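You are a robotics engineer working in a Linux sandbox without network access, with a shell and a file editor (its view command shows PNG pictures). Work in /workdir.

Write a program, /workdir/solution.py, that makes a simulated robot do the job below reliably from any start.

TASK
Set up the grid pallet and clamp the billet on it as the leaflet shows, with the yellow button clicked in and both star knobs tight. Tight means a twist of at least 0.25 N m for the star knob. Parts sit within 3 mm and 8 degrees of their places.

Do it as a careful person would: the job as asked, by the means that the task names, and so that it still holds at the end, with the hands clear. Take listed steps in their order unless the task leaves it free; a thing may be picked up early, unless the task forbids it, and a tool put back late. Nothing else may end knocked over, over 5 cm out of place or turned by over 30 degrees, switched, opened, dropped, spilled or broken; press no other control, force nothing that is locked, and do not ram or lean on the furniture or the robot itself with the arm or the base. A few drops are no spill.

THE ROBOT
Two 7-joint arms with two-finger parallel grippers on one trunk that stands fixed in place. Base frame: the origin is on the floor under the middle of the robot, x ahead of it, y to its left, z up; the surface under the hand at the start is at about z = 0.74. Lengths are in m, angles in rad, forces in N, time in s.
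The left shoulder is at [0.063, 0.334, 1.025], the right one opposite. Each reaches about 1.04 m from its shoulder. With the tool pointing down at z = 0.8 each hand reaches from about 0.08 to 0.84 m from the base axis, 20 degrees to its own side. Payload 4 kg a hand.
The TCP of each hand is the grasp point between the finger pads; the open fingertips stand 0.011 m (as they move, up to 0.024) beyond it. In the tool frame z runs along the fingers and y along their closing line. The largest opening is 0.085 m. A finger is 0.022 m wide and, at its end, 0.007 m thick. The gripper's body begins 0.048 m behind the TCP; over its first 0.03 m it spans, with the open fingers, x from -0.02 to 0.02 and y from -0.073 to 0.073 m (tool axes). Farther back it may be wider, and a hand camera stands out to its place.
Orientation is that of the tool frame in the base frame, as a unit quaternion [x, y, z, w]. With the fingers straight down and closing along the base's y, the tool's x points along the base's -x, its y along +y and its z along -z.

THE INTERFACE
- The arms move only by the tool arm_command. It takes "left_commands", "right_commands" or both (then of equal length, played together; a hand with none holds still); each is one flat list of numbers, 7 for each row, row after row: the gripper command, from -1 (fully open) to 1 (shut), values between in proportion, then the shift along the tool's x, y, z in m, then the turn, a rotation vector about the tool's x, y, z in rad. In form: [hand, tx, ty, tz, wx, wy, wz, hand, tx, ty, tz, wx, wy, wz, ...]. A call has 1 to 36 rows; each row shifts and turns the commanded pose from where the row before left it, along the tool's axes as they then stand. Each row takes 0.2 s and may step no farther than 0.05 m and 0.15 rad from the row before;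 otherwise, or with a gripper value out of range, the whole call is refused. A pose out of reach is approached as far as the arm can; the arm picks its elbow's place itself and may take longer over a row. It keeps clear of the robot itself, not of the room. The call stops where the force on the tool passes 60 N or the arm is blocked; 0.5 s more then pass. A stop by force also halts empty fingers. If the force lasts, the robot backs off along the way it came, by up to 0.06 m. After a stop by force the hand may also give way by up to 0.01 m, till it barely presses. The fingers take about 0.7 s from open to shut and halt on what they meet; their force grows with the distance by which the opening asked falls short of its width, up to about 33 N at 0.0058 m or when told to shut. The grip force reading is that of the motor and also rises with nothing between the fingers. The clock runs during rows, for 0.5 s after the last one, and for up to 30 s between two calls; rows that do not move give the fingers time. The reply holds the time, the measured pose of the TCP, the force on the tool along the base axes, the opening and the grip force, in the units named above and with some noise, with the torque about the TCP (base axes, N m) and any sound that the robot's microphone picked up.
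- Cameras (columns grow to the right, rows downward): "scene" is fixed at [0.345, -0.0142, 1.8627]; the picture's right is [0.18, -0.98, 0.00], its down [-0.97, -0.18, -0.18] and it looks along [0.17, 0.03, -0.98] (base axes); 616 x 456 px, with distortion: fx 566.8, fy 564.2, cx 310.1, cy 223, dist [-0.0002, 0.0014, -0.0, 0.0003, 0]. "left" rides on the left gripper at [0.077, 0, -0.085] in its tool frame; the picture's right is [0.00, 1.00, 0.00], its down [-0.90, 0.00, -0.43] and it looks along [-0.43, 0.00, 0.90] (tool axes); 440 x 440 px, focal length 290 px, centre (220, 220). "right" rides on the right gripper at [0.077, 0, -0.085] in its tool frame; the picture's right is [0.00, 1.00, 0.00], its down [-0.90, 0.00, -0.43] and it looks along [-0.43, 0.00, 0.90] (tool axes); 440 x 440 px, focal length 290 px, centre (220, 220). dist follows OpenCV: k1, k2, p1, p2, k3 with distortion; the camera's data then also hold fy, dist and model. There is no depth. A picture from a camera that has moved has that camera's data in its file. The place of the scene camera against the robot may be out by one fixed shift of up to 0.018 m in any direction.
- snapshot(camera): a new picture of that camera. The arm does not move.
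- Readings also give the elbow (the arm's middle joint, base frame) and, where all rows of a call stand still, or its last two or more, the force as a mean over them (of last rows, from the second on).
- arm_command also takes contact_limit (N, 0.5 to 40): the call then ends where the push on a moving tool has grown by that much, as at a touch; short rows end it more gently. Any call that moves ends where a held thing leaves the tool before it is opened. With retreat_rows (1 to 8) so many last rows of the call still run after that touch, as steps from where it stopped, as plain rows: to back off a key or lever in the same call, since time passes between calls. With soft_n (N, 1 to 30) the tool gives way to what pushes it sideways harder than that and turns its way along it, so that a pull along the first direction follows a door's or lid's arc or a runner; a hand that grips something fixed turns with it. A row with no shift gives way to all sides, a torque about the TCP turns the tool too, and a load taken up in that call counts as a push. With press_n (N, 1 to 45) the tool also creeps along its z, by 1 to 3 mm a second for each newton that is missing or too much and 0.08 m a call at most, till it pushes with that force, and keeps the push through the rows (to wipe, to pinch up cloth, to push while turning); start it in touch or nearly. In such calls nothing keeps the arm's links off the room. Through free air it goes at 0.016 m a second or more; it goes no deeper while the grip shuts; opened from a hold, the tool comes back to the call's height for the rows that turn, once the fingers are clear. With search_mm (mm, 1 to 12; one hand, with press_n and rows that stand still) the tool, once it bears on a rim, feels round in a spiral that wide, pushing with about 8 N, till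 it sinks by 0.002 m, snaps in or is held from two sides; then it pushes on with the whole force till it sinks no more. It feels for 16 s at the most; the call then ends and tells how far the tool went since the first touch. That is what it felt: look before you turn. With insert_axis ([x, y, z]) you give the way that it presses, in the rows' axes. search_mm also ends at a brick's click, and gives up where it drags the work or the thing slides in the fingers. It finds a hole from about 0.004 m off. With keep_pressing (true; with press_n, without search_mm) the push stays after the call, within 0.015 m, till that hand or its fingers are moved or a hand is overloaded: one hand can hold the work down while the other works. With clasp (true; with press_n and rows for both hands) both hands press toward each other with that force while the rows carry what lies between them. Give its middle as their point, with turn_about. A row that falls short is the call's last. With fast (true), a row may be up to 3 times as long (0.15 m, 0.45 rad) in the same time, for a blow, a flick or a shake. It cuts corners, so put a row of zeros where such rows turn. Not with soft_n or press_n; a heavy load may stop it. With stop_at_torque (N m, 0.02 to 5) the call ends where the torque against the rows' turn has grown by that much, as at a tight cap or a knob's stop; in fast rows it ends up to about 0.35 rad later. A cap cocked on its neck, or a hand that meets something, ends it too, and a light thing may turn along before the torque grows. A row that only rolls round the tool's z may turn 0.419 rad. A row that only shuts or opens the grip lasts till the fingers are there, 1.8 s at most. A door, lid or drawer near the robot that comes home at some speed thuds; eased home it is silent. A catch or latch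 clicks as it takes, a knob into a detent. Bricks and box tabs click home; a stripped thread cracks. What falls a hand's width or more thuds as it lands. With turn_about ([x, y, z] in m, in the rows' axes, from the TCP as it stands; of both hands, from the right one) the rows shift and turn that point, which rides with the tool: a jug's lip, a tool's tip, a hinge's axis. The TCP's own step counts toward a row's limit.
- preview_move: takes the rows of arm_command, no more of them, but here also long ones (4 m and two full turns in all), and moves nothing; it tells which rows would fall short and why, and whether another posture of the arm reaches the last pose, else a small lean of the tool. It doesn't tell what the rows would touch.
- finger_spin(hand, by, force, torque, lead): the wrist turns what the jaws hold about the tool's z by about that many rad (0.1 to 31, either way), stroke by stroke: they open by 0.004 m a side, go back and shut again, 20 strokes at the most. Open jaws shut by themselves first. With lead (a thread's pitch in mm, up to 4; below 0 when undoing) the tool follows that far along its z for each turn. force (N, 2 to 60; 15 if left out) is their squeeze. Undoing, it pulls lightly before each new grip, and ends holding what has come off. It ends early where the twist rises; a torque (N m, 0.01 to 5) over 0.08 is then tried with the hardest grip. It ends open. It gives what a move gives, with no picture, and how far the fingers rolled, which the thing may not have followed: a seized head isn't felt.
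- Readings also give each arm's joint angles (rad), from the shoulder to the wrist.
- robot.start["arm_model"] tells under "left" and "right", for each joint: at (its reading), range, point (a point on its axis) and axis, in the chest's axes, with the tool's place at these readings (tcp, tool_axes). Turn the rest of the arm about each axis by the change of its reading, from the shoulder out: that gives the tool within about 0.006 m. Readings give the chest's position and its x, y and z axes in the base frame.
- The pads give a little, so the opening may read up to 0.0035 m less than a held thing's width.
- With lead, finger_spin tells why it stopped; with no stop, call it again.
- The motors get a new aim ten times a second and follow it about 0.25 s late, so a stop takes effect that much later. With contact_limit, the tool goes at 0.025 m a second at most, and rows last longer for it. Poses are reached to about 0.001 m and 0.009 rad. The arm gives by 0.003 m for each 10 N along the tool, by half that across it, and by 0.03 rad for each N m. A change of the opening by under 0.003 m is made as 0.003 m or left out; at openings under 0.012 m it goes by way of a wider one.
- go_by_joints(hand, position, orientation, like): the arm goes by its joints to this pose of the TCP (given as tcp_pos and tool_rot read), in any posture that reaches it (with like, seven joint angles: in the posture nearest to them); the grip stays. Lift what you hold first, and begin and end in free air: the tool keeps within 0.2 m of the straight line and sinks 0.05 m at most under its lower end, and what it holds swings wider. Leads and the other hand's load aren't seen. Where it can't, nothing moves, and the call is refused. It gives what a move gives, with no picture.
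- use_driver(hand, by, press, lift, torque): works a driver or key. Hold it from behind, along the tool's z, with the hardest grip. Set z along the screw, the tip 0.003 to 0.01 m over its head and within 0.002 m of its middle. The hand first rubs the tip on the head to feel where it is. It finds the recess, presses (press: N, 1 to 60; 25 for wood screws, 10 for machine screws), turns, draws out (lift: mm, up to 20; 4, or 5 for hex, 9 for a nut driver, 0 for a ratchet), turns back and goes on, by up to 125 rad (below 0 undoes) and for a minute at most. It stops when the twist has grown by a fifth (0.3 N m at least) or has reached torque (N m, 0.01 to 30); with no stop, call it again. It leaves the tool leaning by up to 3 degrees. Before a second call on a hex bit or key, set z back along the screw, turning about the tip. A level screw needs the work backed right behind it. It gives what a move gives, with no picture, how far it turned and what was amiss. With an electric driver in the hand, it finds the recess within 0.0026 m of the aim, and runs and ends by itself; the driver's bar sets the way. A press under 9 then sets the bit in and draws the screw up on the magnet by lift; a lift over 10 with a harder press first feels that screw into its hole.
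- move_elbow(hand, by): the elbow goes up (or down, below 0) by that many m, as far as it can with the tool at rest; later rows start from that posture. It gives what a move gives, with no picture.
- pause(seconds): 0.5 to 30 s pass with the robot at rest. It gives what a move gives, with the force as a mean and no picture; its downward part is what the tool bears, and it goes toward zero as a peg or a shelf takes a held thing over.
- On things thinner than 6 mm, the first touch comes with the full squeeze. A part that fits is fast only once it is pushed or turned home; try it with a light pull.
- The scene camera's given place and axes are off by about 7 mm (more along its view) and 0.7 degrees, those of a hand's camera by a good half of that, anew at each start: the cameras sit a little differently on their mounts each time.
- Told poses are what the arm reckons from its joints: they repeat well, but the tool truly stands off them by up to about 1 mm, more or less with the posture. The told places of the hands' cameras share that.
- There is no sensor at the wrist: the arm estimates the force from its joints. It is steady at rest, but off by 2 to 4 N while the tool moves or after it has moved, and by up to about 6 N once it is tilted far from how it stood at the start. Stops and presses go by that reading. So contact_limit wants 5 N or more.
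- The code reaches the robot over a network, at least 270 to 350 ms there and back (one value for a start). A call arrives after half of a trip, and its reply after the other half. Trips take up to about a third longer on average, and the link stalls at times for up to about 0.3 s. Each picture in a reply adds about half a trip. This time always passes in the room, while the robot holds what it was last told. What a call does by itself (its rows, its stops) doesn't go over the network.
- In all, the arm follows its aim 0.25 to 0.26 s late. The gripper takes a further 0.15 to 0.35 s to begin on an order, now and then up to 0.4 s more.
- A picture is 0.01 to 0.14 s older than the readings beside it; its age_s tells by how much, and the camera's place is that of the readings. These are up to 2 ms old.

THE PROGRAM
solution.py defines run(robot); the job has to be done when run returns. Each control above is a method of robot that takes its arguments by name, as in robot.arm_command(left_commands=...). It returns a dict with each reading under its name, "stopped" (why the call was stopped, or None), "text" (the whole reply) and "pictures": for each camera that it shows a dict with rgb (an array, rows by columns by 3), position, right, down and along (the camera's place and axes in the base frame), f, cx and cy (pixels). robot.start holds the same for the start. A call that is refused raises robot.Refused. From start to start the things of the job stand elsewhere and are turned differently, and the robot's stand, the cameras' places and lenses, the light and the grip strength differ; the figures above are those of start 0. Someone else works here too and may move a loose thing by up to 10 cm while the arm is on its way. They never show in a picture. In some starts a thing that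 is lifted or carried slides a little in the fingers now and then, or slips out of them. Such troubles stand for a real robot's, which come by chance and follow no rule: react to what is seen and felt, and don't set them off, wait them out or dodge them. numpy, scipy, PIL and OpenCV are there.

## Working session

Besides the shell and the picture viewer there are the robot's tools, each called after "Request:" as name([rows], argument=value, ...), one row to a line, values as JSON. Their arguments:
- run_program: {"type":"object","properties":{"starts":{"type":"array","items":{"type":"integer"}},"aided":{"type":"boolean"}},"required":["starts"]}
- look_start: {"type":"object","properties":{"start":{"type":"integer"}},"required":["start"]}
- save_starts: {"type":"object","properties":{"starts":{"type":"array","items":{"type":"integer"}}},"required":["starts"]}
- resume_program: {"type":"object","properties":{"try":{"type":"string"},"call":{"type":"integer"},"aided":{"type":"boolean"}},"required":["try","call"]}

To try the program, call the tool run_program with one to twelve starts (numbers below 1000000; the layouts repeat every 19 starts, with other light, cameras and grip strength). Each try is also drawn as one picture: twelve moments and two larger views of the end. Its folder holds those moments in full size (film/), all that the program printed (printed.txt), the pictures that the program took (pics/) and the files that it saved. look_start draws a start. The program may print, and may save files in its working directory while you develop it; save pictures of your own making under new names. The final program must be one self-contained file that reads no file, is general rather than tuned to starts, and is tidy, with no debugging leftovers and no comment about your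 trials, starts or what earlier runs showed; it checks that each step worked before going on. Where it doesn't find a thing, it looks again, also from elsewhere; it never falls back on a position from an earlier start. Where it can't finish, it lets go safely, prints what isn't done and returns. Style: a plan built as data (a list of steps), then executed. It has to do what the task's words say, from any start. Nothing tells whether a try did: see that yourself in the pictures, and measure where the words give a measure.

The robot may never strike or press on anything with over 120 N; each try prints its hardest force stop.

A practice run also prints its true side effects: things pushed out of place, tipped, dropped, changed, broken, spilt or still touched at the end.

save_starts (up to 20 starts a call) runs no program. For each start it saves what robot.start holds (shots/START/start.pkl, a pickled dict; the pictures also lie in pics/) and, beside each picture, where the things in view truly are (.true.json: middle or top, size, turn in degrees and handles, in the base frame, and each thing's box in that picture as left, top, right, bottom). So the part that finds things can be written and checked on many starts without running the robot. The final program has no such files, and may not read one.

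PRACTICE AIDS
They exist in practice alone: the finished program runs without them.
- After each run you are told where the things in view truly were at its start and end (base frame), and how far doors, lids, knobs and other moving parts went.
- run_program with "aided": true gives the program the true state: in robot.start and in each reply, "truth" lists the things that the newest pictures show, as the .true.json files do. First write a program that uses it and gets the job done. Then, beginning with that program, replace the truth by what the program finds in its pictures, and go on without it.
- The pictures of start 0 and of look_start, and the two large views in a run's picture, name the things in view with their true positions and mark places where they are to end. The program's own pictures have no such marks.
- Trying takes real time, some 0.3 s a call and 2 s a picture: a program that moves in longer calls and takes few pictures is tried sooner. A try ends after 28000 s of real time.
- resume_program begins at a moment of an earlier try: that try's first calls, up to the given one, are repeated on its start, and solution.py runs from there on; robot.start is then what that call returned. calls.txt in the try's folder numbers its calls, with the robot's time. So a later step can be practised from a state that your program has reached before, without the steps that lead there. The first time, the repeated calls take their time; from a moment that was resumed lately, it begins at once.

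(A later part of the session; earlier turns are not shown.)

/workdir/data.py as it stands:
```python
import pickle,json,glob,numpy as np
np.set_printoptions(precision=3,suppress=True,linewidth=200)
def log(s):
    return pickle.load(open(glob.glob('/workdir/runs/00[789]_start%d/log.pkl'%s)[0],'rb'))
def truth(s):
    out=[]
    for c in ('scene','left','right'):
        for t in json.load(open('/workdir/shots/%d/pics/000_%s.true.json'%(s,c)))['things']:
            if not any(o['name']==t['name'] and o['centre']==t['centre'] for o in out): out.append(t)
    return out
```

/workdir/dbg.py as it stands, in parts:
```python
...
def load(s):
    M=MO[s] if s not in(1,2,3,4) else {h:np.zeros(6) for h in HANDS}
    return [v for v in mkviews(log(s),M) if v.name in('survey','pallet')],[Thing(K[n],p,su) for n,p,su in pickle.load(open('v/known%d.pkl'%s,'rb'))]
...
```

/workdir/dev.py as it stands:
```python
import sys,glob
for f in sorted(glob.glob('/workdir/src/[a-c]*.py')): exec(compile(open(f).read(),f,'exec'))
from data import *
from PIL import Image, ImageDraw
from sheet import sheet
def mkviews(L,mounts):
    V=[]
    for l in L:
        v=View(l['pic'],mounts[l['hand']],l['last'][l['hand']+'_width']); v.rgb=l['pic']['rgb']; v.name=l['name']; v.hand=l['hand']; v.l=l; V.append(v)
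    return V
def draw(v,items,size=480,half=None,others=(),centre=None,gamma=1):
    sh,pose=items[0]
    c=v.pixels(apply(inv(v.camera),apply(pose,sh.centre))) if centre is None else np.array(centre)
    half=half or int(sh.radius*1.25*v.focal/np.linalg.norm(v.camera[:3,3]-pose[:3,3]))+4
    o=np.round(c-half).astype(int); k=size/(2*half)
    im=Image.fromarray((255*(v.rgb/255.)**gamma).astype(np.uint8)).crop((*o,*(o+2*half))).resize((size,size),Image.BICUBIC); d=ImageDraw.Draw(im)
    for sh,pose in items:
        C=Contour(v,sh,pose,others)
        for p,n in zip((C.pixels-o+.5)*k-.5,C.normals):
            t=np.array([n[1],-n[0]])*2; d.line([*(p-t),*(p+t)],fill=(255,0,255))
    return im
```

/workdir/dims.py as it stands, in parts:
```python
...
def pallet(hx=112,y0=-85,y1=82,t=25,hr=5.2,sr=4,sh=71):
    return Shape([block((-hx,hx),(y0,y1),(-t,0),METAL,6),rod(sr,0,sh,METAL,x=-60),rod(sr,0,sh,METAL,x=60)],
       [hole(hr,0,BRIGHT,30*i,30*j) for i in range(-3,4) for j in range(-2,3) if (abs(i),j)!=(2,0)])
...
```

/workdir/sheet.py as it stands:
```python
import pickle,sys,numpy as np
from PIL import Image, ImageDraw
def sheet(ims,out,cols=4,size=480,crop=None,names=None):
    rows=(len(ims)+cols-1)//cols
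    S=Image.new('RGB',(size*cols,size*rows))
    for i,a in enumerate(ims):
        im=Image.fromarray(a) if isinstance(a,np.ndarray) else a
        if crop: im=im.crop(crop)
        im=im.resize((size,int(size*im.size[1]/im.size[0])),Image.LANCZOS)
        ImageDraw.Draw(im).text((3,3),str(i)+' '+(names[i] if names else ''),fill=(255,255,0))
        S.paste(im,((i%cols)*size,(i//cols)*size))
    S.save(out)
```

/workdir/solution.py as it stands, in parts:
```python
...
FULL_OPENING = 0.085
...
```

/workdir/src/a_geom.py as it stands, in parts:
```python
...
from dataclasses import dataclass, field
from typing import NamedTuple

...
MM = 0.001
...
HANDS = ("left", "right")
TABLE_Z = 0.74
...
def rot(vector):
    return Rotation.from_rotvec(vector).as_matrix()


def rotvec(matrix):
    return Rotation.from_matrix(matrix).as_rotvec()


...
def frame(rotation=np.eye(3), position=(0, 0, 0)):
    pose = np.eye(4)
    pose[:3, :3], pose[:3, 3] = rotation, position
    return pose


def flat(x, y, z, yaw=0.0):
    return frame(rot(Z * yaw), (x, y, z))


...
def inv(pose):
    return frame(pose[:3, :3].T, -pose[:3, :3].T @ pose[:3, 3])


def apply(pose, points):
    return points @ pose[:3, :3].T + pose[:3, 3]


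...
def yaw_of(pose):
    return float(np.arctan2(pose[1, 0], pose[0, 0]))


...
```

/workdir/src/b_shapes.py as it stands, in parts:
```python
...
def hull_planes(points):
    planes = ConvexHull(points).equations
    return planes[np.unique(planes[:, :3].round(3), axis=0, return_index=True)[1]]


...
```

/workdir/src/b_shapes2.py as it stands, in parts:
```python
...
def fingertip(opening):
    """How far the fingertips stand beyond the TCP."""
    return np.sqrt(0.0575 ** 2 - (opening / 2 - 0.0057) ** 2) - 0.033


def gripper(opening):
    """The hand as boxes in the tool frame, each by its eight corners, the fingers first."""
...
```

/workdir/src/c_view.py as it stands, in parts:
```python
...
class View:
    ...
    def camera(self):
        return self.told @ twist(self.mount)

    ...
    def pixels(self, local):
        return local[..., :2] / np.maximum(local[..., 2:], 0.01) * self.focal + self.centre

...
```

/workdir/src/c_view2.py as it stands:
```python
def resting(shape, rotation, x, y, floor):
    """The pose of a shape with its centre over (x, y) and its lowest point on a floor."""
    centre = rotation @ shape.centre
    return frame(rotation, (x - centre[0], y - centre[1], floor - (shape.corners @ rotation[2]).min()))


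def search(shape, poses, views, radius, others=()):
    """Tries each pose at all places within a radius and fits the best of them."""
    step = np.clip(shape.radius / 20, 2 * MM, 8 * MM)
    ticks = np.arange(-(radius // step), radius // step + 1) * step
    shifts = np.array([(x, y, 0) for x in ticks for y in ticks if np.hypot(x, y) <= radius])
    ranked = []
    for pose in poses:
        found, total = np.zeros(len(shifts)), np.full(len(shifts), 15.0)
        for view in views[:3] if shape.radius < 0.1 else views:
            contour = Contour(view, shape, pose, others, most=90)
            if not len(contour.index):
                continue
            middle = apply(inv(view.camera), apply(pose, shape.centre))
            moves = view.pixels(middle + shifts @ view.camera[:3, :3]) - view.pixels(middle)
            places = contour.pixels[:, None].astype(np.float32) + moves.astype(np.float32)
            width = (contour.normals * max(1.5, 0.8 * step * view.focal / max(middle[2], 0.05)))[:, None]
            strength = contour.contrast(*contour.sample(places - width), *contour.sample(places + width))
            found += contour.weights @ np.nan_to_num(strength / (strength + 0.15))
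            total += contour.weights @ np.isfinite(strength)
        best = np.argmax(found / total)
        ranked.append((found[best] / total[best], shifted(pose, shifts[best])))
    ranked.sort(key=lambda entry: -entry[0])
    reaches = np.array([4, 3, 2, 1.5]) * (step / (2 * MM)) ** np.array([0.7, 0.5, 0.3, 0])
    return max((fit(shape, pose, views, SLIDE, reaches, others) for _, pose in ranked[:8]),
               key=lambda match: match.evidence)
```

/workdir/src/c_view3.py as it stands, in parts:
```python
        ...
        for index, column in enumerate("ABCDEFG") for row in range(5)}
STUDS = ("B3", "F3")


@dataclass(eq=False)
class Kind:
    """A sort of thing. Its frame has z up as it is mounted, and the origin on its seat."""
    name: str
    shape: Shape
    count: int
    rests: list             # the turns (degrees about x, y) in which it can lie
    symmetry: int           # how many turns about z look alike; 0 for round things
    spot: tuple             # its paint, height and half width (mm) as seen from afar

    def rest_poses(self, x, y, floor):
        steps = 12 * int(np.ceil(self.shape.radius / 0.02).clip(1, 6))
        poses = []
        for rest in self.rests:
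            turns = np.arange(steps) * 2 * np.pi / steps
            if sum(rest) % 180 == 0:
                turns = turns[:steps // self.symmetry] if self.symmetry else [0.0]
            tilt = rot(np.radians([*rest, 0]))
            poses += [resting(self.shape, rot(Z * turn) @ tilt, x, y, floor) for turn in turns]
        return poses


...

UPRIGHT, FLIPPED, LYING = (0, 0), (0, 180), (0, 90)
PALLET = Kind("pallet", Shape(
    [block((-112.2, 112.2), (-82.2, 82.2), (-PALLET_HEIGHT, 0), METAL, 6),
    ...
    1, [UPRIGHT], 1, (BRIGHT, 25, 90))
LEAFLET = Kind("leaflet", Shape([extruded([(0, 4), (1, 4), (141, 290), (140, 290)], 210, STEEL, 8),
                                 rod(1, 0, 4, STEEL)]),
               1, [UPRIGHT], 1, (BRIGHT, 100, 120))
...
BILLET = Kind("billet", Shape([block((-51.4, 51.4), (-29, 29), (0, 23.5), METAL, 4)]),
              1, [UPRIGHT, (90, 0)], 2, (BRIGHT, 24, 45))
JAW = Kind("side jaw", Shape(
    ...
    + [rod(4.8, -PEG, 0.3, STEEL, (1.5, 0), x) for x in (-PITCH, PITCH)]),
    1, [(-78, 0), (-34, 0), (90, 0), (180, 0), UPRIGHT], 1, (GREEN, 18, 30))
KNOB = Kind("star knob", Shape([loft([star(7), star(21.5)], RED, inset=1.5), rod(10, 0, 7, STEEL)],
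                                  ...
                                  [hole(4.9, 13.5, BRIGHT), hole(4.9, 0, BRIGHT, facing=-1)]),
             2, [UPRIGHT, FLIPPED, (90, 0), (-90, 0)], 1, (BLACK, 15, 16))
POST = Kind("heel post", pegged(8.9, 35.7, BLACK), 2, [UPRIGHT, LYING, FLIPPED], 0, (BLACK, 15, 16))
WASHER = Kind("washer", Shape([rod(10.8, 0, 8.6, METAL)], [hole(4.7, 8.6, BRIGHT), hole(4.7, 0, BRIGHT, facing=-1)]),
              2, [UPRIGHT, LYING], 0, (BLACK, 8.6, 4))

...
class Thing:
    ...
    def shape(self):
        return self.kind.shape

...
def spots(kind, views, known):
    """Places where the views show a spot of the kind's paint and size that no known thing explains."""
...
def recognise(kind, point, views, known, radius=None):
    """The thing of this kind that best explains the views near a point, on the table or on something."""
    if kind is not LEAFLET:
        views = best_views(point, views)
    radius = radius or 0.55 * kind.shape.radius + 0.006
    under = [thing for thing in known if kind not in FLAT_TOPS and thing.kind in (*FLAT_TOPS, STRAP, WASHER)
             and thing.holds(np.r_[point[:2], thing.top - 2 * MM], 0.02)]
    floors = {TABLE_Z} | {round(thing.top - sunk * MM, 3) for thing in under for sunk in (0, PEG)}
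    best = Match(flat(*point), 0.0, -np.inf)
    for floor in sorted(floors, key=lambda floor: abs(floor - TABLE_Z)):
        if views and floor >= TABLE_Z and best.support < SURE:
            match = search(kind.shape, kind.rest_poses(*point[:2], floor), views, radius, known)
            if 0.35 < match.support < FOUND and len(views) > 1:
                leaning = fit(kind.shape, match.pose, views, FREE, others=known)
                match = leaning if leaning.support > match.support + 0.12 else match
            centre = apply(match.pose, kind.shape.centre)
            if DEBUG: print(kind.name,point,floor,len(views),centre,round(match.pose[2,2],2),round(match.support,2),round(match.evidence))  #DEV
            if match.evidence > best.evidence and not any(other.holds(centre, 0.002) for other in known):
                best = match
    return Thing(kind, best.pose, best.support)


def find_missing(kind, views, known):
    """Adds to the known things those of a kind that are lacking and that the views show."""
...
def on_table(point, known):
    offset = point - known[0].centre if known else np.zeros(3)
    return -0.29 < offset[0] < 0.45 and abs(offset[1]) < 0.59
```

```bash
cd /workdir; cat > src/d_reach.py <<'E'


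# ---------------------------------------------------------------- reach and clearance

SHOULDER = {"left": np.array([0.06, 0.33, 1.025]), "right": np.array([0.06, -0.33, 1.025])}
JOINT_SIGNS = {"left": np.array([-1, 1, 1, 1, 1, 1, 1]), "right": np.array([1, 1, -1, 1, -1, 1, -1])}
UPPER_ARM, FOREARM, WRIST_TO_TCP = 0.4208, 0.3143, 0.3095
# For each joint: the lowest angle in use, the easy range, and the highest angle in use.
JOINT_RANGES = np.array([[-1.5, -1.1, 1.1, 1.5], [-1.0, -0.5, 1.6, 2.0], [-1.0, -0.5, 0.5, 1.0],
                         [0.28, 0.75, 2.15, 2.45], [-1.9, -1.1, 1.1, 1.9], [0.25, 0.55, 1.65, 1.95],
                         [-2.8, -2.0, 2.0, 2.8]]).T


def posture(hand, tools):
    """The joint angles for poses of the tool, with the elbow on top."""
    wrist = tools[..., :3, 3] - WRIST_TO_TCP * tools[..., :3, 2] - SHOULDER[hand]
    span = np.linalg.norm(wrist, axis=-1)
    swing = np.arctan2(wrist[..., 1], wrist[..., 0])
    bend = np.arccos(((span ** 2 - UPPER_ARM ** 2 - FOREARM ** 2) / (2 * UPPER_ARM * FOREARM)).clip(-1, 1))
    slope = np.arccos(wrist[..., 2] / span) + np.arctan2(UPPER_ARM * np.sin(bend), FOREARM + UPPER_ARM * np.cos(bend))
    side = np.stack([-np.sin(swing), np.cos(swing), 0 * swing], -1)
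    along = np.stack([np.sin(slope) * np.cos(swing), np.sin(slope) * np.sin(swing), np.cos(slope)], -1)
    relative = np.stack([np.cross(side, along), side, along], -2) @ tools[..., :3, :3]
    return np.stack([swing, slope - bend, 0 * swing, bend, np.arctan2(relative[..., 1, 2], relative[..., 0, 2]),
                     np.arccos(relative[..., 2, 2].clip(-1, 1)),
                     np.arctan2(-relative[..., 2, 1], relative[..., 2, 0])], -1)


def strain(angles):
    """0 for an easy posture, rising toward the ends of the joints' ranges and infinite beyond."""
    lowest, low, high, highest = JOINT_RANGES
    excess = np.maximum((low - angles) / (low - lowest), (angles - high) / (highest - high)).clip(0)
    return np.where(excess.max(-1) > 1, np.inf, (excess ** 2).sum(-1))


@cache
def hand_points(opening_mm):
    """Points all over the hand, in the tool frame."""
    points = []
    for index, corners in enumerate(gripper(opening_mm * MM)):
        sides = corners[[4, 2, 1]] - corners[0]
        counts = np.ceil(np.linalg.norm(sides, axis=1) / MM / (6 if index < PIECES_IN_VIEW else 10)).astype(int)
        grid = np.indices(counts + 1).reshape(3, -1).T / counts
        points.append(corners[0] + grid[((grid == 0) | (grid == 1)).any(1)] @ sides)
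    return np.concatenate(points)


class Relief:
    """The height of all that stands on the table in cells of 1 mm, each thing widened by each of the margins."""
    CORNER, CELLS = np.array([0.1, -0.8]), np.array([1000, 1500])
    MARGINS = (2, 4, 7, 14)

    def __init__(self, things):
        height = np.full(self.CELLS, TABLE_Z, np.float32)
        for thing in things:
            for solid in thing.shape.solids:
                corners = apply(thing.pose, solid.corners)
                outline = cv2.convexHull(self.cells(corners)[:, ::-1].astype(np.int32))
                mask = cv2.fillConvexPoly(np.zeros(self.CELLS, np.uint8), outline, 1)
                if thing.kind is LEAFLET:
                    cv2.polylines(mask, [outline], True, 1, 8)
                    corners = corners + 0.03 * Z
                cells = np.nonzero(mask)
                roofs = np.array([plane for plane in hull_planes(corners) if plane[2] > 0.2])
                places = self.CORNER + np.transpose(cells) * MM
                top = (-(places @ roofs[:, :2].T + roofs[:, 3]) / roofs[:, 2]).min(1)
                height[cells] = np.maximum(height[cells], top.clip(None, corners[:, 2].max()))
        self.heights = np.stack([cv2.dilate(height, cv2.getStructuringElement(cv2.MORPH_ELLIPSE, (2 * margin + 1,) * 2))
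                                 for margin in self.MARGINS], -1)

    def cells(self, points):
        return ((points[..., :2] - self.CORNER) / MM + 0.5).astype(int).clip(0, self.CELLS - 1)

    def gaps(self, poses, points):
        """For each pose and margin, the least height of the points over the relief."""
        gaps = []
        for pose in poses:
            places = apply(pose, points)
            cells = self.cells(places)
            gaps.append((places[:, 2:] - self.heights[cells[:, 0], cells[:, 1]]).min(0))
        return np.reshape(gaps, (-1, len(self.MARGINS)))

    def crowding(self, tools, width):
        """What it costs to have the hand there, round a thing of that width; infinite where there is no room."""
        gaps = np.minimum(*(self.gaps(tools, hand_points(round(opening / MM)))
                            for opening in (width, opening_for(width))))
        tight = ((3 * MM - gaps[:, :3]) / (1.5 * MM)).clip(0, 1)
        return np.where(gaps[:, 0] < 1.5 * MM, np.inf, tight @ [0.3, 0.8, 0.3])


def opening_for(width):
    return min(width + 8 * MM, FULL_OPENING)
E
cat > src/d_route.py <<'E'


# ---------------------------------------------------------------- grips and hops

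HOP_COST = 3.0


class Grips(NamedTuple):
    poses: np.ndarray       # of the tool, in the part's frame
    widths: np.ndarray
    costs: np.ndarray


@cache
def grips_of(kind):
    """The ways to pinch a part: from all round each closing axis, with all parts of the pads."""
    body, points = kind.shape.solids[0].corners, kind.shape.edges[:, :3]
    grips = []
    for axis in kind.closing_axes:
        closing, reach = np.eye(3)[axis], body[:, axis]
        face = body[reach > reach.max() - 0.1 * MM] - closing * np.ptp(reach) / 2
        low, high, width = face.min(0), face.max(0), np.ptp(reach) + 0.5 * MM
        contact = np.stack(np.meshgrid(*(np.linspace(a, b, 1 + round((b - a) / MM)) for a, b in zip(low, high))),
                           -1).reshape(-1, 3)
        first, tip = -Z if axis < 2 else Y, fingertip(width)
        for sign, angle in product((1, -1) if kind.symmetry == 1 else (1,), np.arange(36) * np.pi / 18):
            approach = rot(closing * angle) @ first
            rotation = np.array([np.cross(sign * closing, approach), sign * closing, approach]).T
            spread = np.ptp(contact @ approach)
            for aside, depth in product(np.arange(-8, 9, 4) * MM, np.arange(6 * MM, spread + 5 * MM, 2 * MM + spread / 20)):
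                pose = frame(rotation, (low + high) / 2 + rotation @ [aside, 0, depth - spread / 2 - tip])
                x, _, z = apply(inv(pose), contact).T
                held = np.c_[x, z][(abs(x) < 9.5 * MM) & (z < tip - MM) & (z > tip - 30 * MM)]
                x, _, z = apply(inv(pose), points).T
                if len(held) < 5 or z.min() < -0.065 or (z[abs(x) < 0.022] < tip - 0.044).any():
                    continue
                middle = held.mean(0)
                lever = np.linalg.norm(held - middle, axis=1).mean()
                off_centre = np.linalg.norm(middle - apply(inv(pose), (low + high) / 2)[::2])
                grips.append((pose, width, 0.5 * (2.5 * MM / lever) ** 2 + 0.3 * (middle[0] / (8 * MM)) ** 2
                              + (off_centre / (15 * MM)) ** 2))
    return Grips(*map(np.array, zip(*grips)))


def spins_of(kind):
    count = kind.symmetry or 36
    return np.array([flat(0, 0, 0, 2 * np.pi * index / count) for index in range(count)])


class Station:
    """A pose in which a part is picked up or put down, and what each hand's grips cost there.

    The costs leave out the things around until it is checked. Shunned are tool poses that have failed.
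    """

    def __init__(self, kind, pose, shunned, cost=0.0, usable=True):
        self.grips, self.cost, self.checked = grips_of(kind), cost, False
        self.poses = pose @ spins_of(kind)
        tools = self.poses[None] @ self.grips.poses[:, None]
        tilts, rolls = np.arccos(-tools[..., 2, 2].clip(-1, 1)), abs(tools[..., 2, 1])
        self.options = np.nonzero((tilts < 1.15) & (rolls < 0.16) & np.reshape(usable, (-1, 1)))
        self.tools = tools[self.options]
        common = 1.2 * tilts[self.options] ** 2 + 10 * rolls[self.options] + 0.6 * (-self.tools[:, 2, 0]).clip(0)
        for old in shunned:
            common += 2 * (np.linalg.norm(self.tools - old, axis=(1, 2)) < 0.6) * (
                np.linalg.norm(self.tools[:, :3, 3] - old[:3, 3], axis=1) < 0.02)
        self.option_costs = common + np.array([
            np.maximum(*(strain(posture(hand, flat(0, 0, rise) @ self.tools)) for rise in (0, 0.07))) for hand in HANDS])
        self.costs = self.least_by_grip() + 0.7

    def least_by_grip(self):
        costs = np.full((len(HANDS), len(self.grips.widths)), np.inf)
        for row, option_costs in zip(costs, self.option_costs):
            np.minimum.at(row, self.options[0], option_costs)
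        return costs.ravel()

    def check(self, relief):
        widths = self.grips.widths[self.options[0]]
        for width in set(widths):
            some = (widths == width) & np.isfinite(self.option_costs).any(0)
            self.option_costs[:, some] += relief.crowding(self.tools[some], width)
        self.costs, self.checked = self.least_by_grip(), True

    def pose_for(self, hand_index, grip):
        """Of the part's like poses here, the one that suits this grip best."""
        costs = np.where(self.options[0] == grip, self.option_costs[hand_index], np.inf)
        return self.poses[self.options[1][costs.argmin()]]


@dataclass
class Hop:
    hand: str
    grip: np.ndarray        # the tool's pose in the part's frame
    width: float
    source: np.ndarray      # the part's poses
    target: np.ndarray
    last: bool
    cost: float             # of all hops up to the goal


def first_hop(source, goal, stops, relief, most=4):
    """The first hop of the cheapest way from source to goal, or None."""
    stations = [source, goal, *stops]
    while True:
        costs = np.array([station.costs for station in stations])
        own = np.tile(source.grips.costs, len(HANDS)) + HOP_COST
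        to_go = np.array([0 if station is goal else np.inf for station in stations])
        ways = {1: []}
        for _ in range(most):
            onward = costs + (to_go + [station.cost for station in stations])[:, None]
            totals = costs + onward.min(0) + own
            targets, grips = onward.argmin(0), totals.argmin(1)
            better = np.flatnonzero(totals.min(1) < to_go - 1e-6)
            ways |= {index: [(grips[index], targets[grips[index]])] + ways[targets[grips[index]]] for index in better}
            to_go = np.minimum(to_go, totals.min(1))
        if 0 not in ways:
            return None
        unchecked = [stations[index] for index in (0, *(index for _, index in ways[0])) if not stations[index].checked]
        if not unchecked:
            break
        unchecked[0].check(relief)
    print([(HANDS[g // len(source.grips.widths)][0], i, round(float(own[g] - 3), 1), round(float(costs[i, g]), 1)) for g, i in ways[0]], round(float(costs[0, ways[0][0][0]]), 1)) if DEBUG else 0  #DEV
    (hand_index, grip), target = divmod(ways[0][0][0], len(source.grips.widths)), stations[ways[0][0][1]]
    return Hop(HANDS[hand_index], source.grips.poses[grip], source.grips.widths[grip], source.pose_for(hand_index, grip),
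               target.pose_for(hand_index, grip), target is goal, to_go[0])


def free_places(kind, pallet, relief):
    """Well-spread places on the table with room for a part and the fingers."""
    room = cv2.distanceTransform((relief.heights[..., 0] <= TABLE_Z + MM).astype(np.uint8), cv2.DIST_L2, 3) * MM
    places = MAP[::8, ::8].reshape(-1, 3)
    offsets = places - pallet.centre
    places = places[(offsets[:, 0] > -0.2) & (offsets[:, 0] < 0.15) & (abs(offsets[:, 1]) < 0.45) & (places[:, 0] > 0.3)]
    room = room[tuple(relief.cells(places).T)] - kind.shape.radius
    chosen = []
    for index in np.argsort(-room.clip(None, 0.07) + 0.03 * np.linalg.norm(places - pallet.centre, axis=1)):
        if room[index] > 0.015 and all(np.linalg.norm(places[index] - place) > 0.13 for place in chosen):
            chosen.append(places[index])
    return chosen[:10]


def stops_for(kind, pallet, relief, shunned):
    """The stations where a part may be put down on its way, to be gripped anew."""
    return [Station(kind, pose, shunned, cost=1.0 - pose[2, 2])
            for place in free_places(kind, pallet, relief)
            for pose in kind.rest_poses(*place[:2], TABLE_Z, kind.steady_rests, 12)]
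E
cat v/o1.txt v/o2.txt
```

```text
0 62 MISS ['leaflet'] ['button s0.60 t90']
1 95 MISS ['leaflet', 'button', 'washer'] ['pallet s0.55 e10 t0/0', 'billet s0.59 e5 t0/0', 'side jaw s0.63 e8 t78/78', 'star knob s0.63 t0', 'stop pin s0.61 e7 t0/0', 'stop pin s0.60 e6 t0/0', 'stop pin s0.53 e6 t0/0', 'rest pad s0.72 e5 t0/0', 'rest pad s0.61 e4 t0/0', 'rest pad s0.55 e5 t0/0', 'rest pad s0.53 e141 t0/0', 'strap clamp s0.84 e5 t0/0', 'strap clamp s0.63 e5 t0/0', 'heel post s0.65 e5 t0/0', 'heel post s0.61 e5 t0/0', 'washer s0.70 e5 t0/0']
2 100 MISS ['leaflet', 'star knob', 'stop pin', 'button', 'rest pad', 'heel post'] ['pallet s0.53 e6 t1/0', 'small rack s0.63 t1', 'billet s0.65 e11 t0/0', 'side jaw s0.61 e6 t78/78', 'stop pin s0.60 e4 t180/0', 'stop pin s0.52 e7 t180/0', 'rest pad s0.65 e4 t0/0', 'rest pad s0.54 e5 t0/0', 'strap clamp s0.69 e5 t0/0', 'strap clamp s0.63 e6 t0/0', 'heel post s0.65 e4 t0/0', 'washer s0.71 e5 t0/0', 'washer s0.69 e3 t0/0']
3 112 MISS ['leaflet', 'stop pin', 'button', 'rest pad', 'strap clamp', 'heel post', 'washer'] ['pallet s0.53 e3 t0/0', 'big rack s0.60 t0', 'billet s0.57 e4 t0/0', 'star knob s0.57 t0', 'star knob s0.54 t0', 'stop pin s0.72 e3 t0/0', 'stop pin s0.69 e3 t0/0', 'strap clamp s0.52 e13 t5/0', 'heel post s0.51 e4 t0/0', 'washer s0.65 e9 t1/0']
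4 82 MISS ['leaflet', 'button', 'rest pad', 'heel post', 'washer'] ['pallet s0.74 e11 t0/0', 'billet s0.68 e11 t0/0', 'side jaw s0.66 e8 t90/90', 'star knob s0.56 t2', 'stop pin s0.66 e13 t0/0', 'stop pin s0.65 e9 t1/0', 'stop pin s0.56 e3 t0/0', 'rest pad s0.64 e6 t0/0', 'rest pad s0.56 e12 t2/0', 'rest pad s0.55 e6 t0/0', 'strap clamp s0.64 e9 t180/0', 'strap clamp s0.51 e7 t0/0', 'heel post s0.65 e6 t0/0']
5 80 MISS ['leaflet'] ['side jaw s0.64 e2 t0/8']
6 47 MISS ['leaflet'] []
10 55 MISS ['leaflet'] ['button s0.64 t90']
11 50 MISS ['leaflet'] ['rest pad s0.60 e1 t68/68', 'heel post s0.69 e10 t90/90']
12 51 MISS ['leaflet'] ['button s0.58 t90']
13 68 MISS ['leaflet'] []
14 47 MISS ['leaflet'] []
15 48  [] ['leaflet s0.50 t0', 'rest pad s0.51 e10 t180/0']
16 56 MISS ['leaflet'] ['rest pad s0.62 e1 t0/0']
17 67  [] ['leaflet s0.60 t0', 'button s0.64 t90', 'heel post s0.62 e2 t0/0']
18 57 MISS ['leaflet'] ['button s0.59 t90']
```

```bash
cd /workdir; export OMP_NUM_THREADS=1 OPENBLAS_NUM_THREADS=1; sleep 100; tail -n 3 v/o1.txt; cat > t6.py <<'E'
from dbg import *
import time
ims=[]
for s in (0,6,12,17):
    V,known=load(s); known=known[:1]
    sp=[p for p in spots(LEAFLET,V,known)]
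    print(s,known[0].centre,[(p[:2].round(2).tolist(),on_table(p,known)) for p in sp[:4]])
    P=known[0].centre
    best=None
    t=time.time()
    poses=[resting(LEAFLET.shape,rot(Z*a),P[0]+0.3,P[1],TABLE_Z) for a in np.radians(np.arange(-30,31,5))]
    m=search(LEAFLET.shape,poses,V,0.2,known); m2=fit(LEAFLET.shape,m.pose,V,FREE,(8,6,4,3,2,1.5),known)
    print(time.time()-t,m.support,apply(m.pose,LEAFLET.shape.centre),np.degrees(yaw_of(m.pose)),m2.support,m2.pose[:3,3],np.degrees(rotvec(m2.pose[:3,:3])))
    ims+=[draw(v,[(LEAFLET.shape,m2.pose)],size=380,half=220,centre=(220,220)) for v in (V[0],V[8],V[9],V[7])]
sheet(ims[:8],'v/a.png',4,380)
E
python3 t6.py
```

```text
7 63  [] ['leaflet s0.51 t0', 'button s0.59 t90']
8 65 MISS ['leaflet'] ['star knob s0.64 t0', 'button s0.61 t90', 'rest pad s0.62 e1 t0/0']
9 43  [] ['leaflet s0.59 t0', 'button s0.64 t90']
0 [0.57  0.009 0.787] [([0.89, 0.04], np.True_), ([0.27, -0.6], np.False_), ([0.28, 0.54], np.False_), ([0.61, -0.3], np.True_)]
2.9934778213500977 0.5742664994058753 [ 0.861 -0.01   0.885] 5.328278551196533 0.8765040556940188 [ 0.792 -0.022  0.74 ] [-0.249  4.037  5.387]
6 [ 0.484 -0.085  0.787] [([0.18, -0.62], np.False_), ([0.83, -0.13], np.True_), ([0.18, 0.62], np.False_), ([0.51, -0.35], np.True_)]
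3.4625260829925537 0.1941976727622349 [ 0.977 -0.142  0.885] -10.80239190277143 0.1999746811568096 [ 0.912 -0.129  0.738] [ -1.376  -1.475 -12.192]
12 [ 0.6   -0.123  0.789] [([0.9, -0.06], np.True_), ([0.18, -0.63], np.False_), ([0.18, 0.59], np.False_), ([0.63, 0.62], np.False_)]
3.847682237625122 0.7058621237332674 [ 0.907 -0.124  0.885] 0.6366023189049319 0.8342359829776254 [ 0.836 -0.124  0.741] [-0.399  4.038  0.499]
17 [ 0.672 -0.089  0.786] [([0.92, 0.02], np.True_), ([0.29, -0.6], np.False_), ([0.66, -0.35], np.True_), ([0.28, 0.53], np.False_)]
3.4032034873962402 0.3193141510245732 [ 1.089 -0.056  0.885] -24.77309323314138 0.33635462100529057 [ 1.019 -0.024  0.743] [  1.825   2.229 -22.309]
```

View /workdir/v/a.png

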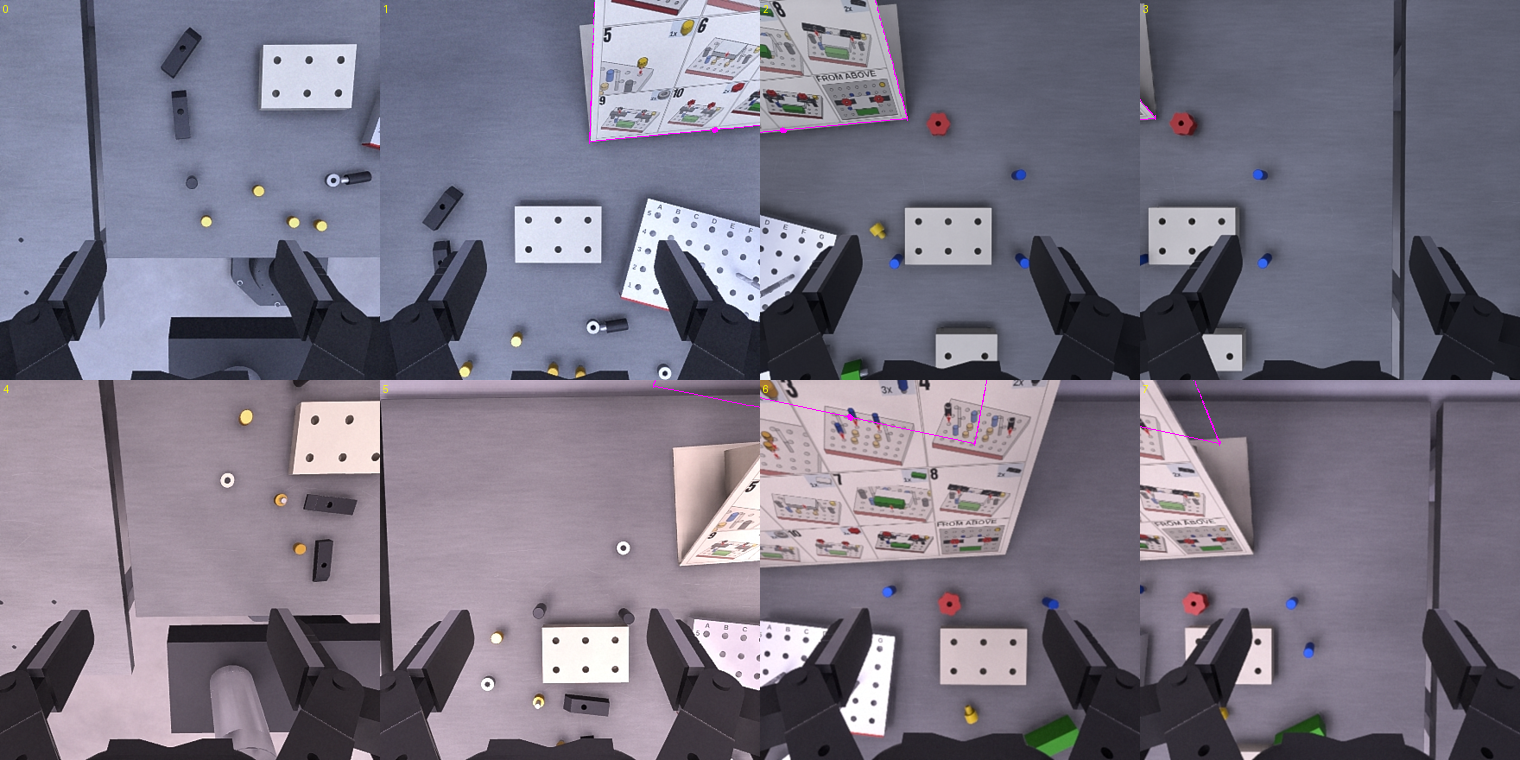

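```bash
cd /workdir; export OMP_NUM_THREADS=1 OPENBLAS_NUM_THREADS=1
python3 - <<'E'
p='src/c_view2.py'; s=open(p).read()
s=s.replace("""            middle = apply(inv(view.camera), apply(pose, shape.centre))
            moves = view.pixels(middle + shifts @ view.camera[:3, :3]) - view.pixels(middle)
            places = contour.pixels[:, None].astype(np.float32) + moves.astype(np.float32)
            width = (contour.normals * max(1.5, 0.8 * step * view.focal / max(middle[2], 0.05)))[:, None]
""","""            places = view.pixels(contour.points[:, None] + shifts @ view.camera[:3, :3])
            width = (contour.normals * (0.8 * step * view.focal / contour.points[:, 2:].clip(0.05)).clip(1.5))[:, None]
""").replace("total += contour.weights @ np.isfinite(strength)","total += contour.weights @ (np.isfinite(strength) + 0.03)")
open(p,'w').write(s)
p='src/c_view3.py'; s=open(p).read()
s=s.replace("(141, 290), (140, 290)","(162, 283), (161, 283)")
s=s.replace('''    spot: tuple             # its paint, height and half width (mm) as seen from afar

    def rest_poses(self, x, y, floor):
        steps = 12 * int(np.ceil(self.shape.radius / 0.02).clip(1, 6))
        poses = []
        for rest in self.rests:
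''','''    spot: tuple             # its paint, height and half width (mm) as seen from afar
    closing_axes: tuple = (1,)
    steady_rests: tuple = (UPRIGHT, LYING)

    def rest_poses(self, x, y, floor, rests=None, steps=None):
        steps = steps or 12 * int(np.ceil(self.shape.radius / 0.02).clip(1, 6))
        poses = []
        for rest in rests or self.rests:
''')
s=s.replace("UPRIGHT, FLIPPED, LYING = (0, 0), (0, 180), (0, 90)\n","").replace('STUDS = ("B3", "F3")\n','STUDS = ("B3", "F3")\nUPRIGHT, FLIPPED, LYING = (0, 0), (0, 180), (0, 90)\n')
s=s.replace("1, [UPRIGHT, (90, 0)], 2, (BRIGHT, 24, 45))","1, [UPRIGHT, (90, 0)], 2, (BRIGHT, 24, 45), (1, 2), [UPRIGHT])")
s=s.replace("1, (GREEN, 18, 30))","1, (GREEN, 18, 30),\n    (0, 2), [(-78, 0), (90, 0)])")
s=s.replace("1, (BLACK, 15, 16))","1, (BLACK, 15, 16), (0, 1, 2), [UPRIGHT, (90, 0), (-90, 0)])")
s=s.replace("2, [UPRIGHT, LYING], 0, (BLACK, 8.6, 4))","2, [UPRIGHT, LYING], 0, (BLACK, 8.6, 4), steady_rests=[UPRIGHT])")
open(p,'w').write(s)
p='src/a_geom.py'; s=open(p).read()
s=s.replace("from typing import NamedTuple","from functools import cache\nfrom itertools import product\nfrom typing import NamedTuple")
open(p,'w').write(s)
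E
cat > t6.py <<'E'
from dbg import *
import time
for s in map(int,sys.argv[1:]):
    V,known=load(s); known=known[:1]; t=time.time()
    find_missing(LEAFLET,V,known)
    if len(known)>1:
        k=known[1]; m2=fit(LEAFLET.shape,k.pose,V,FREE,(4,3,2,1.5),known[:1])
        print(s,round(time.time()-t),round(k.support,2),k.pose[:3,3],k.centre-known[0].centre,round(m2.support,2),np.degrees(rotvec(m2.pose[:3,:3])))
    else: print(s,'miss')
E
python3 t6.py 0 1 2 3 4 5 6 7 8 9 > v/o1.txt 2>&1 & python3 t6.py 10 11 12 13 14 15 16 17 18 > v/o2.txt 2>&1; wait; cat v/o1.txt v/o2.txt
```

```text
0 11 0.88 [ 0.792 -0.021  0.74 ] [ 0.302 -0.023  0.095] 0.87 [-0.084  0.176  5.377]
1 miss
2 miss
3 7 0.65 [ 0.669 -0.049  0.739] [0.251 0.01  0.091] 0.74 [ 0.124 -0.716 -4.073]
4 miss
5 miss
6 miss
7 miss
8 miss
9 miss
10 miss
11 miss
12 miss
13 miss
14 miss
15 miss
16 miss
17 10 0.88 [ 0.853 -0.031  0.74 ] [0.261 0.055 0.095] 0.89 [-0.114 -0.541 -1.969]
18 11 0.92 [ 0.831 -0.145  0.741] [ 0.283 -0.111  0.095] 0.92 [ 0.032 -0.504  3.096]
```

```bash
cd /workdir; export OMP_NUM_THREADS=1 OPENBLAS_NUM_THREADS=1
cat > t7.py <<'E'
from dbg import *
import dev
for s in (6,12):
    V,known=load(s); known=known[:1]
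    p=[p for p in spots(LEAFLET,V,known) if on_table(p,known)][0]; print(p)
    poses=LEAFLET.rest_poses(*p[:2],TABLE_Z); print(len(poses))
    for sub in (poses,poses[:4]+poses[-3:],poses[:1]):
        m=search(LEAFLET.shape,sub,V,0.15,known); print(m.support,m.evidence,m.pose[:3,3],np.degrees(yaw_of(m.pose)))
E
python3 t7.py
```

```text
[ 0.83  -0.134  0.84 ]
72
0.18207714463011027 -735.977274474801 [ 0.763 -0.017  0.74 ] -104.95408786786611
0.8889347932754852 829.9183984461706 [ 0.676 -0.176  0.74 ] 3.3380441385927067
0.7002654904538606 478.9156835618036 [ 0.675 -0.176  0.74 ] 3.0441645432269593
[ 0.898 -0.058  0.84 ]
72
0.14563817042677232 -878.9681112108451 [ 0.838 -0.191  0.741] 104.86994457107582
0.8288876013840896 512.9618460687292 [ 0.837 -0.124  0.741] 0.5946791101525293
0.8288876013840896 512.9618460687292 [ 0.837 -0.124  0.741] 0.5946791101525293
```

```bash
cd /workdir; export OMP_NUM_THREADS=1 OPENBLAS_NUM_THREADS=1
python3 - <<'E'
p='src/c_view3.py'; s=open(p).read()
s=s.replace("""            match = search(kind.shape, kind.rest_poses(*point[:2], floor), views, radius, known)
""","""            poses = [pose for pose in kind.rest_poses(*point[:2], floor) if kind is not LEAFLET or pose[0, 0] > 0.9]
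            match = search(kind.shape, poses, views, radius, known)
""")
open(p,'w').write(s)
E
python3 t6.py 0 1 2 3 4 5 6 7 8 9 > v/o1.txt 2>&1 & python3 t6.py 10 11 12 13 14 15 16 17 18 > v/o2.txt 2>&1; wait; cat v/o1.txt v/o2.txt
```

```text
0 3 0.88 [ 0.792 -0.021  0.74 ] [ 0.302 -0.023  0.095] 0.87 [-0.084  0.176  5.377]
1 2 0.69 [ 0.734 -0.059  0.741] [0.304 0.02  0.091] 0.75 [-0.261  1.176  7.167]
2 2 0.74 [ 0.755 -0.142  0.736] [ 0.272 -0.073  0.086] 0.82 [-0.095 -0.278 -3.162]
3 2 0.65 [ 0.669 -0.049  0.739] [0.251 0.01  0.091] 0.74 [ 0.124 -0.716 -4.073]
4 5 0.58 [ 0.86  -0.272  0.741] [ 0.273 -0.046  0.085] 0.7 [-0.655  5.856  7.561]
5 6 0.9 [ 0.67  -0.152  0.74 ] [ 0.288 -0.067  0.094] 0.9 [-0.066  0.136  3.826]
6 3 0.89 [ 0.676 -0.176  0.74 ] [ 0.272 -0.086  0.094] 0.89 [0.039 0.13  3.347]
7 3 0.88 [0.804 0.019 0.741] [0.3   0.027 0.095] 0.89 [-0.209 -0.571 -2.001]
8 3 0.77 [0.782 0.014 0.739] [ 0.286 -0.013  0.093] 0.76 [ 0.07  -0.839 -4.061]
9 3 0.91 [ 0.824 -0.241  0.74 ] [ 0.28  -0.096  0.094] 0.91 [-0.024 -0.066 -8.702]
10 2 0.93 [0.73  0.039 0.74 ] [0.303 0.118 0.095] 0.93 [-0.113 -0.087  5.936]
11 3 0.9 [0.741 0.028 0.74 ] [0.293 0.019 0.095] 0.9 [-0.114 -0.28   7.656]
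12 3 0.83 [ 0.837 -0.124  0.741] [ 0.317 -0.     0.094] 0.83 [-0.347  0.206  0.525]
13 3 0.88 [ 0.779 -0.043  0.74 ] [0.298 0.009 0.095] 0.88 [-0.079 -0.433 -0.815]
14 3 0.91 [ 0.791 -0.01   0.74 ] [0.285 0.147 0.096] 0.91 [ 0.013 -0.094 -2.66 ]
15 3 0.9 [ 0.827 -0.158  0.74 ] [ 0.259 -0.001  0.095] 0.9 [ 0.091 -0.12   0.979]
16 3 0.91 [ 0.732 -0.221  0.739] [ 0.267 -0.086  0.095] 0.91 [-0.094  0.048 -1.303]
17 3 0.88 [ 0.853 -0.031  0.74 ] [0.261 0.055 0.095] 0.89 [-0.112 -0.542 -1.968]
18 3 0.92 [ 0.831 -0.145  0.741] [ 0.283 -0.111  0.095] 0.92 [ 0.03  -0.506  3.096]
```

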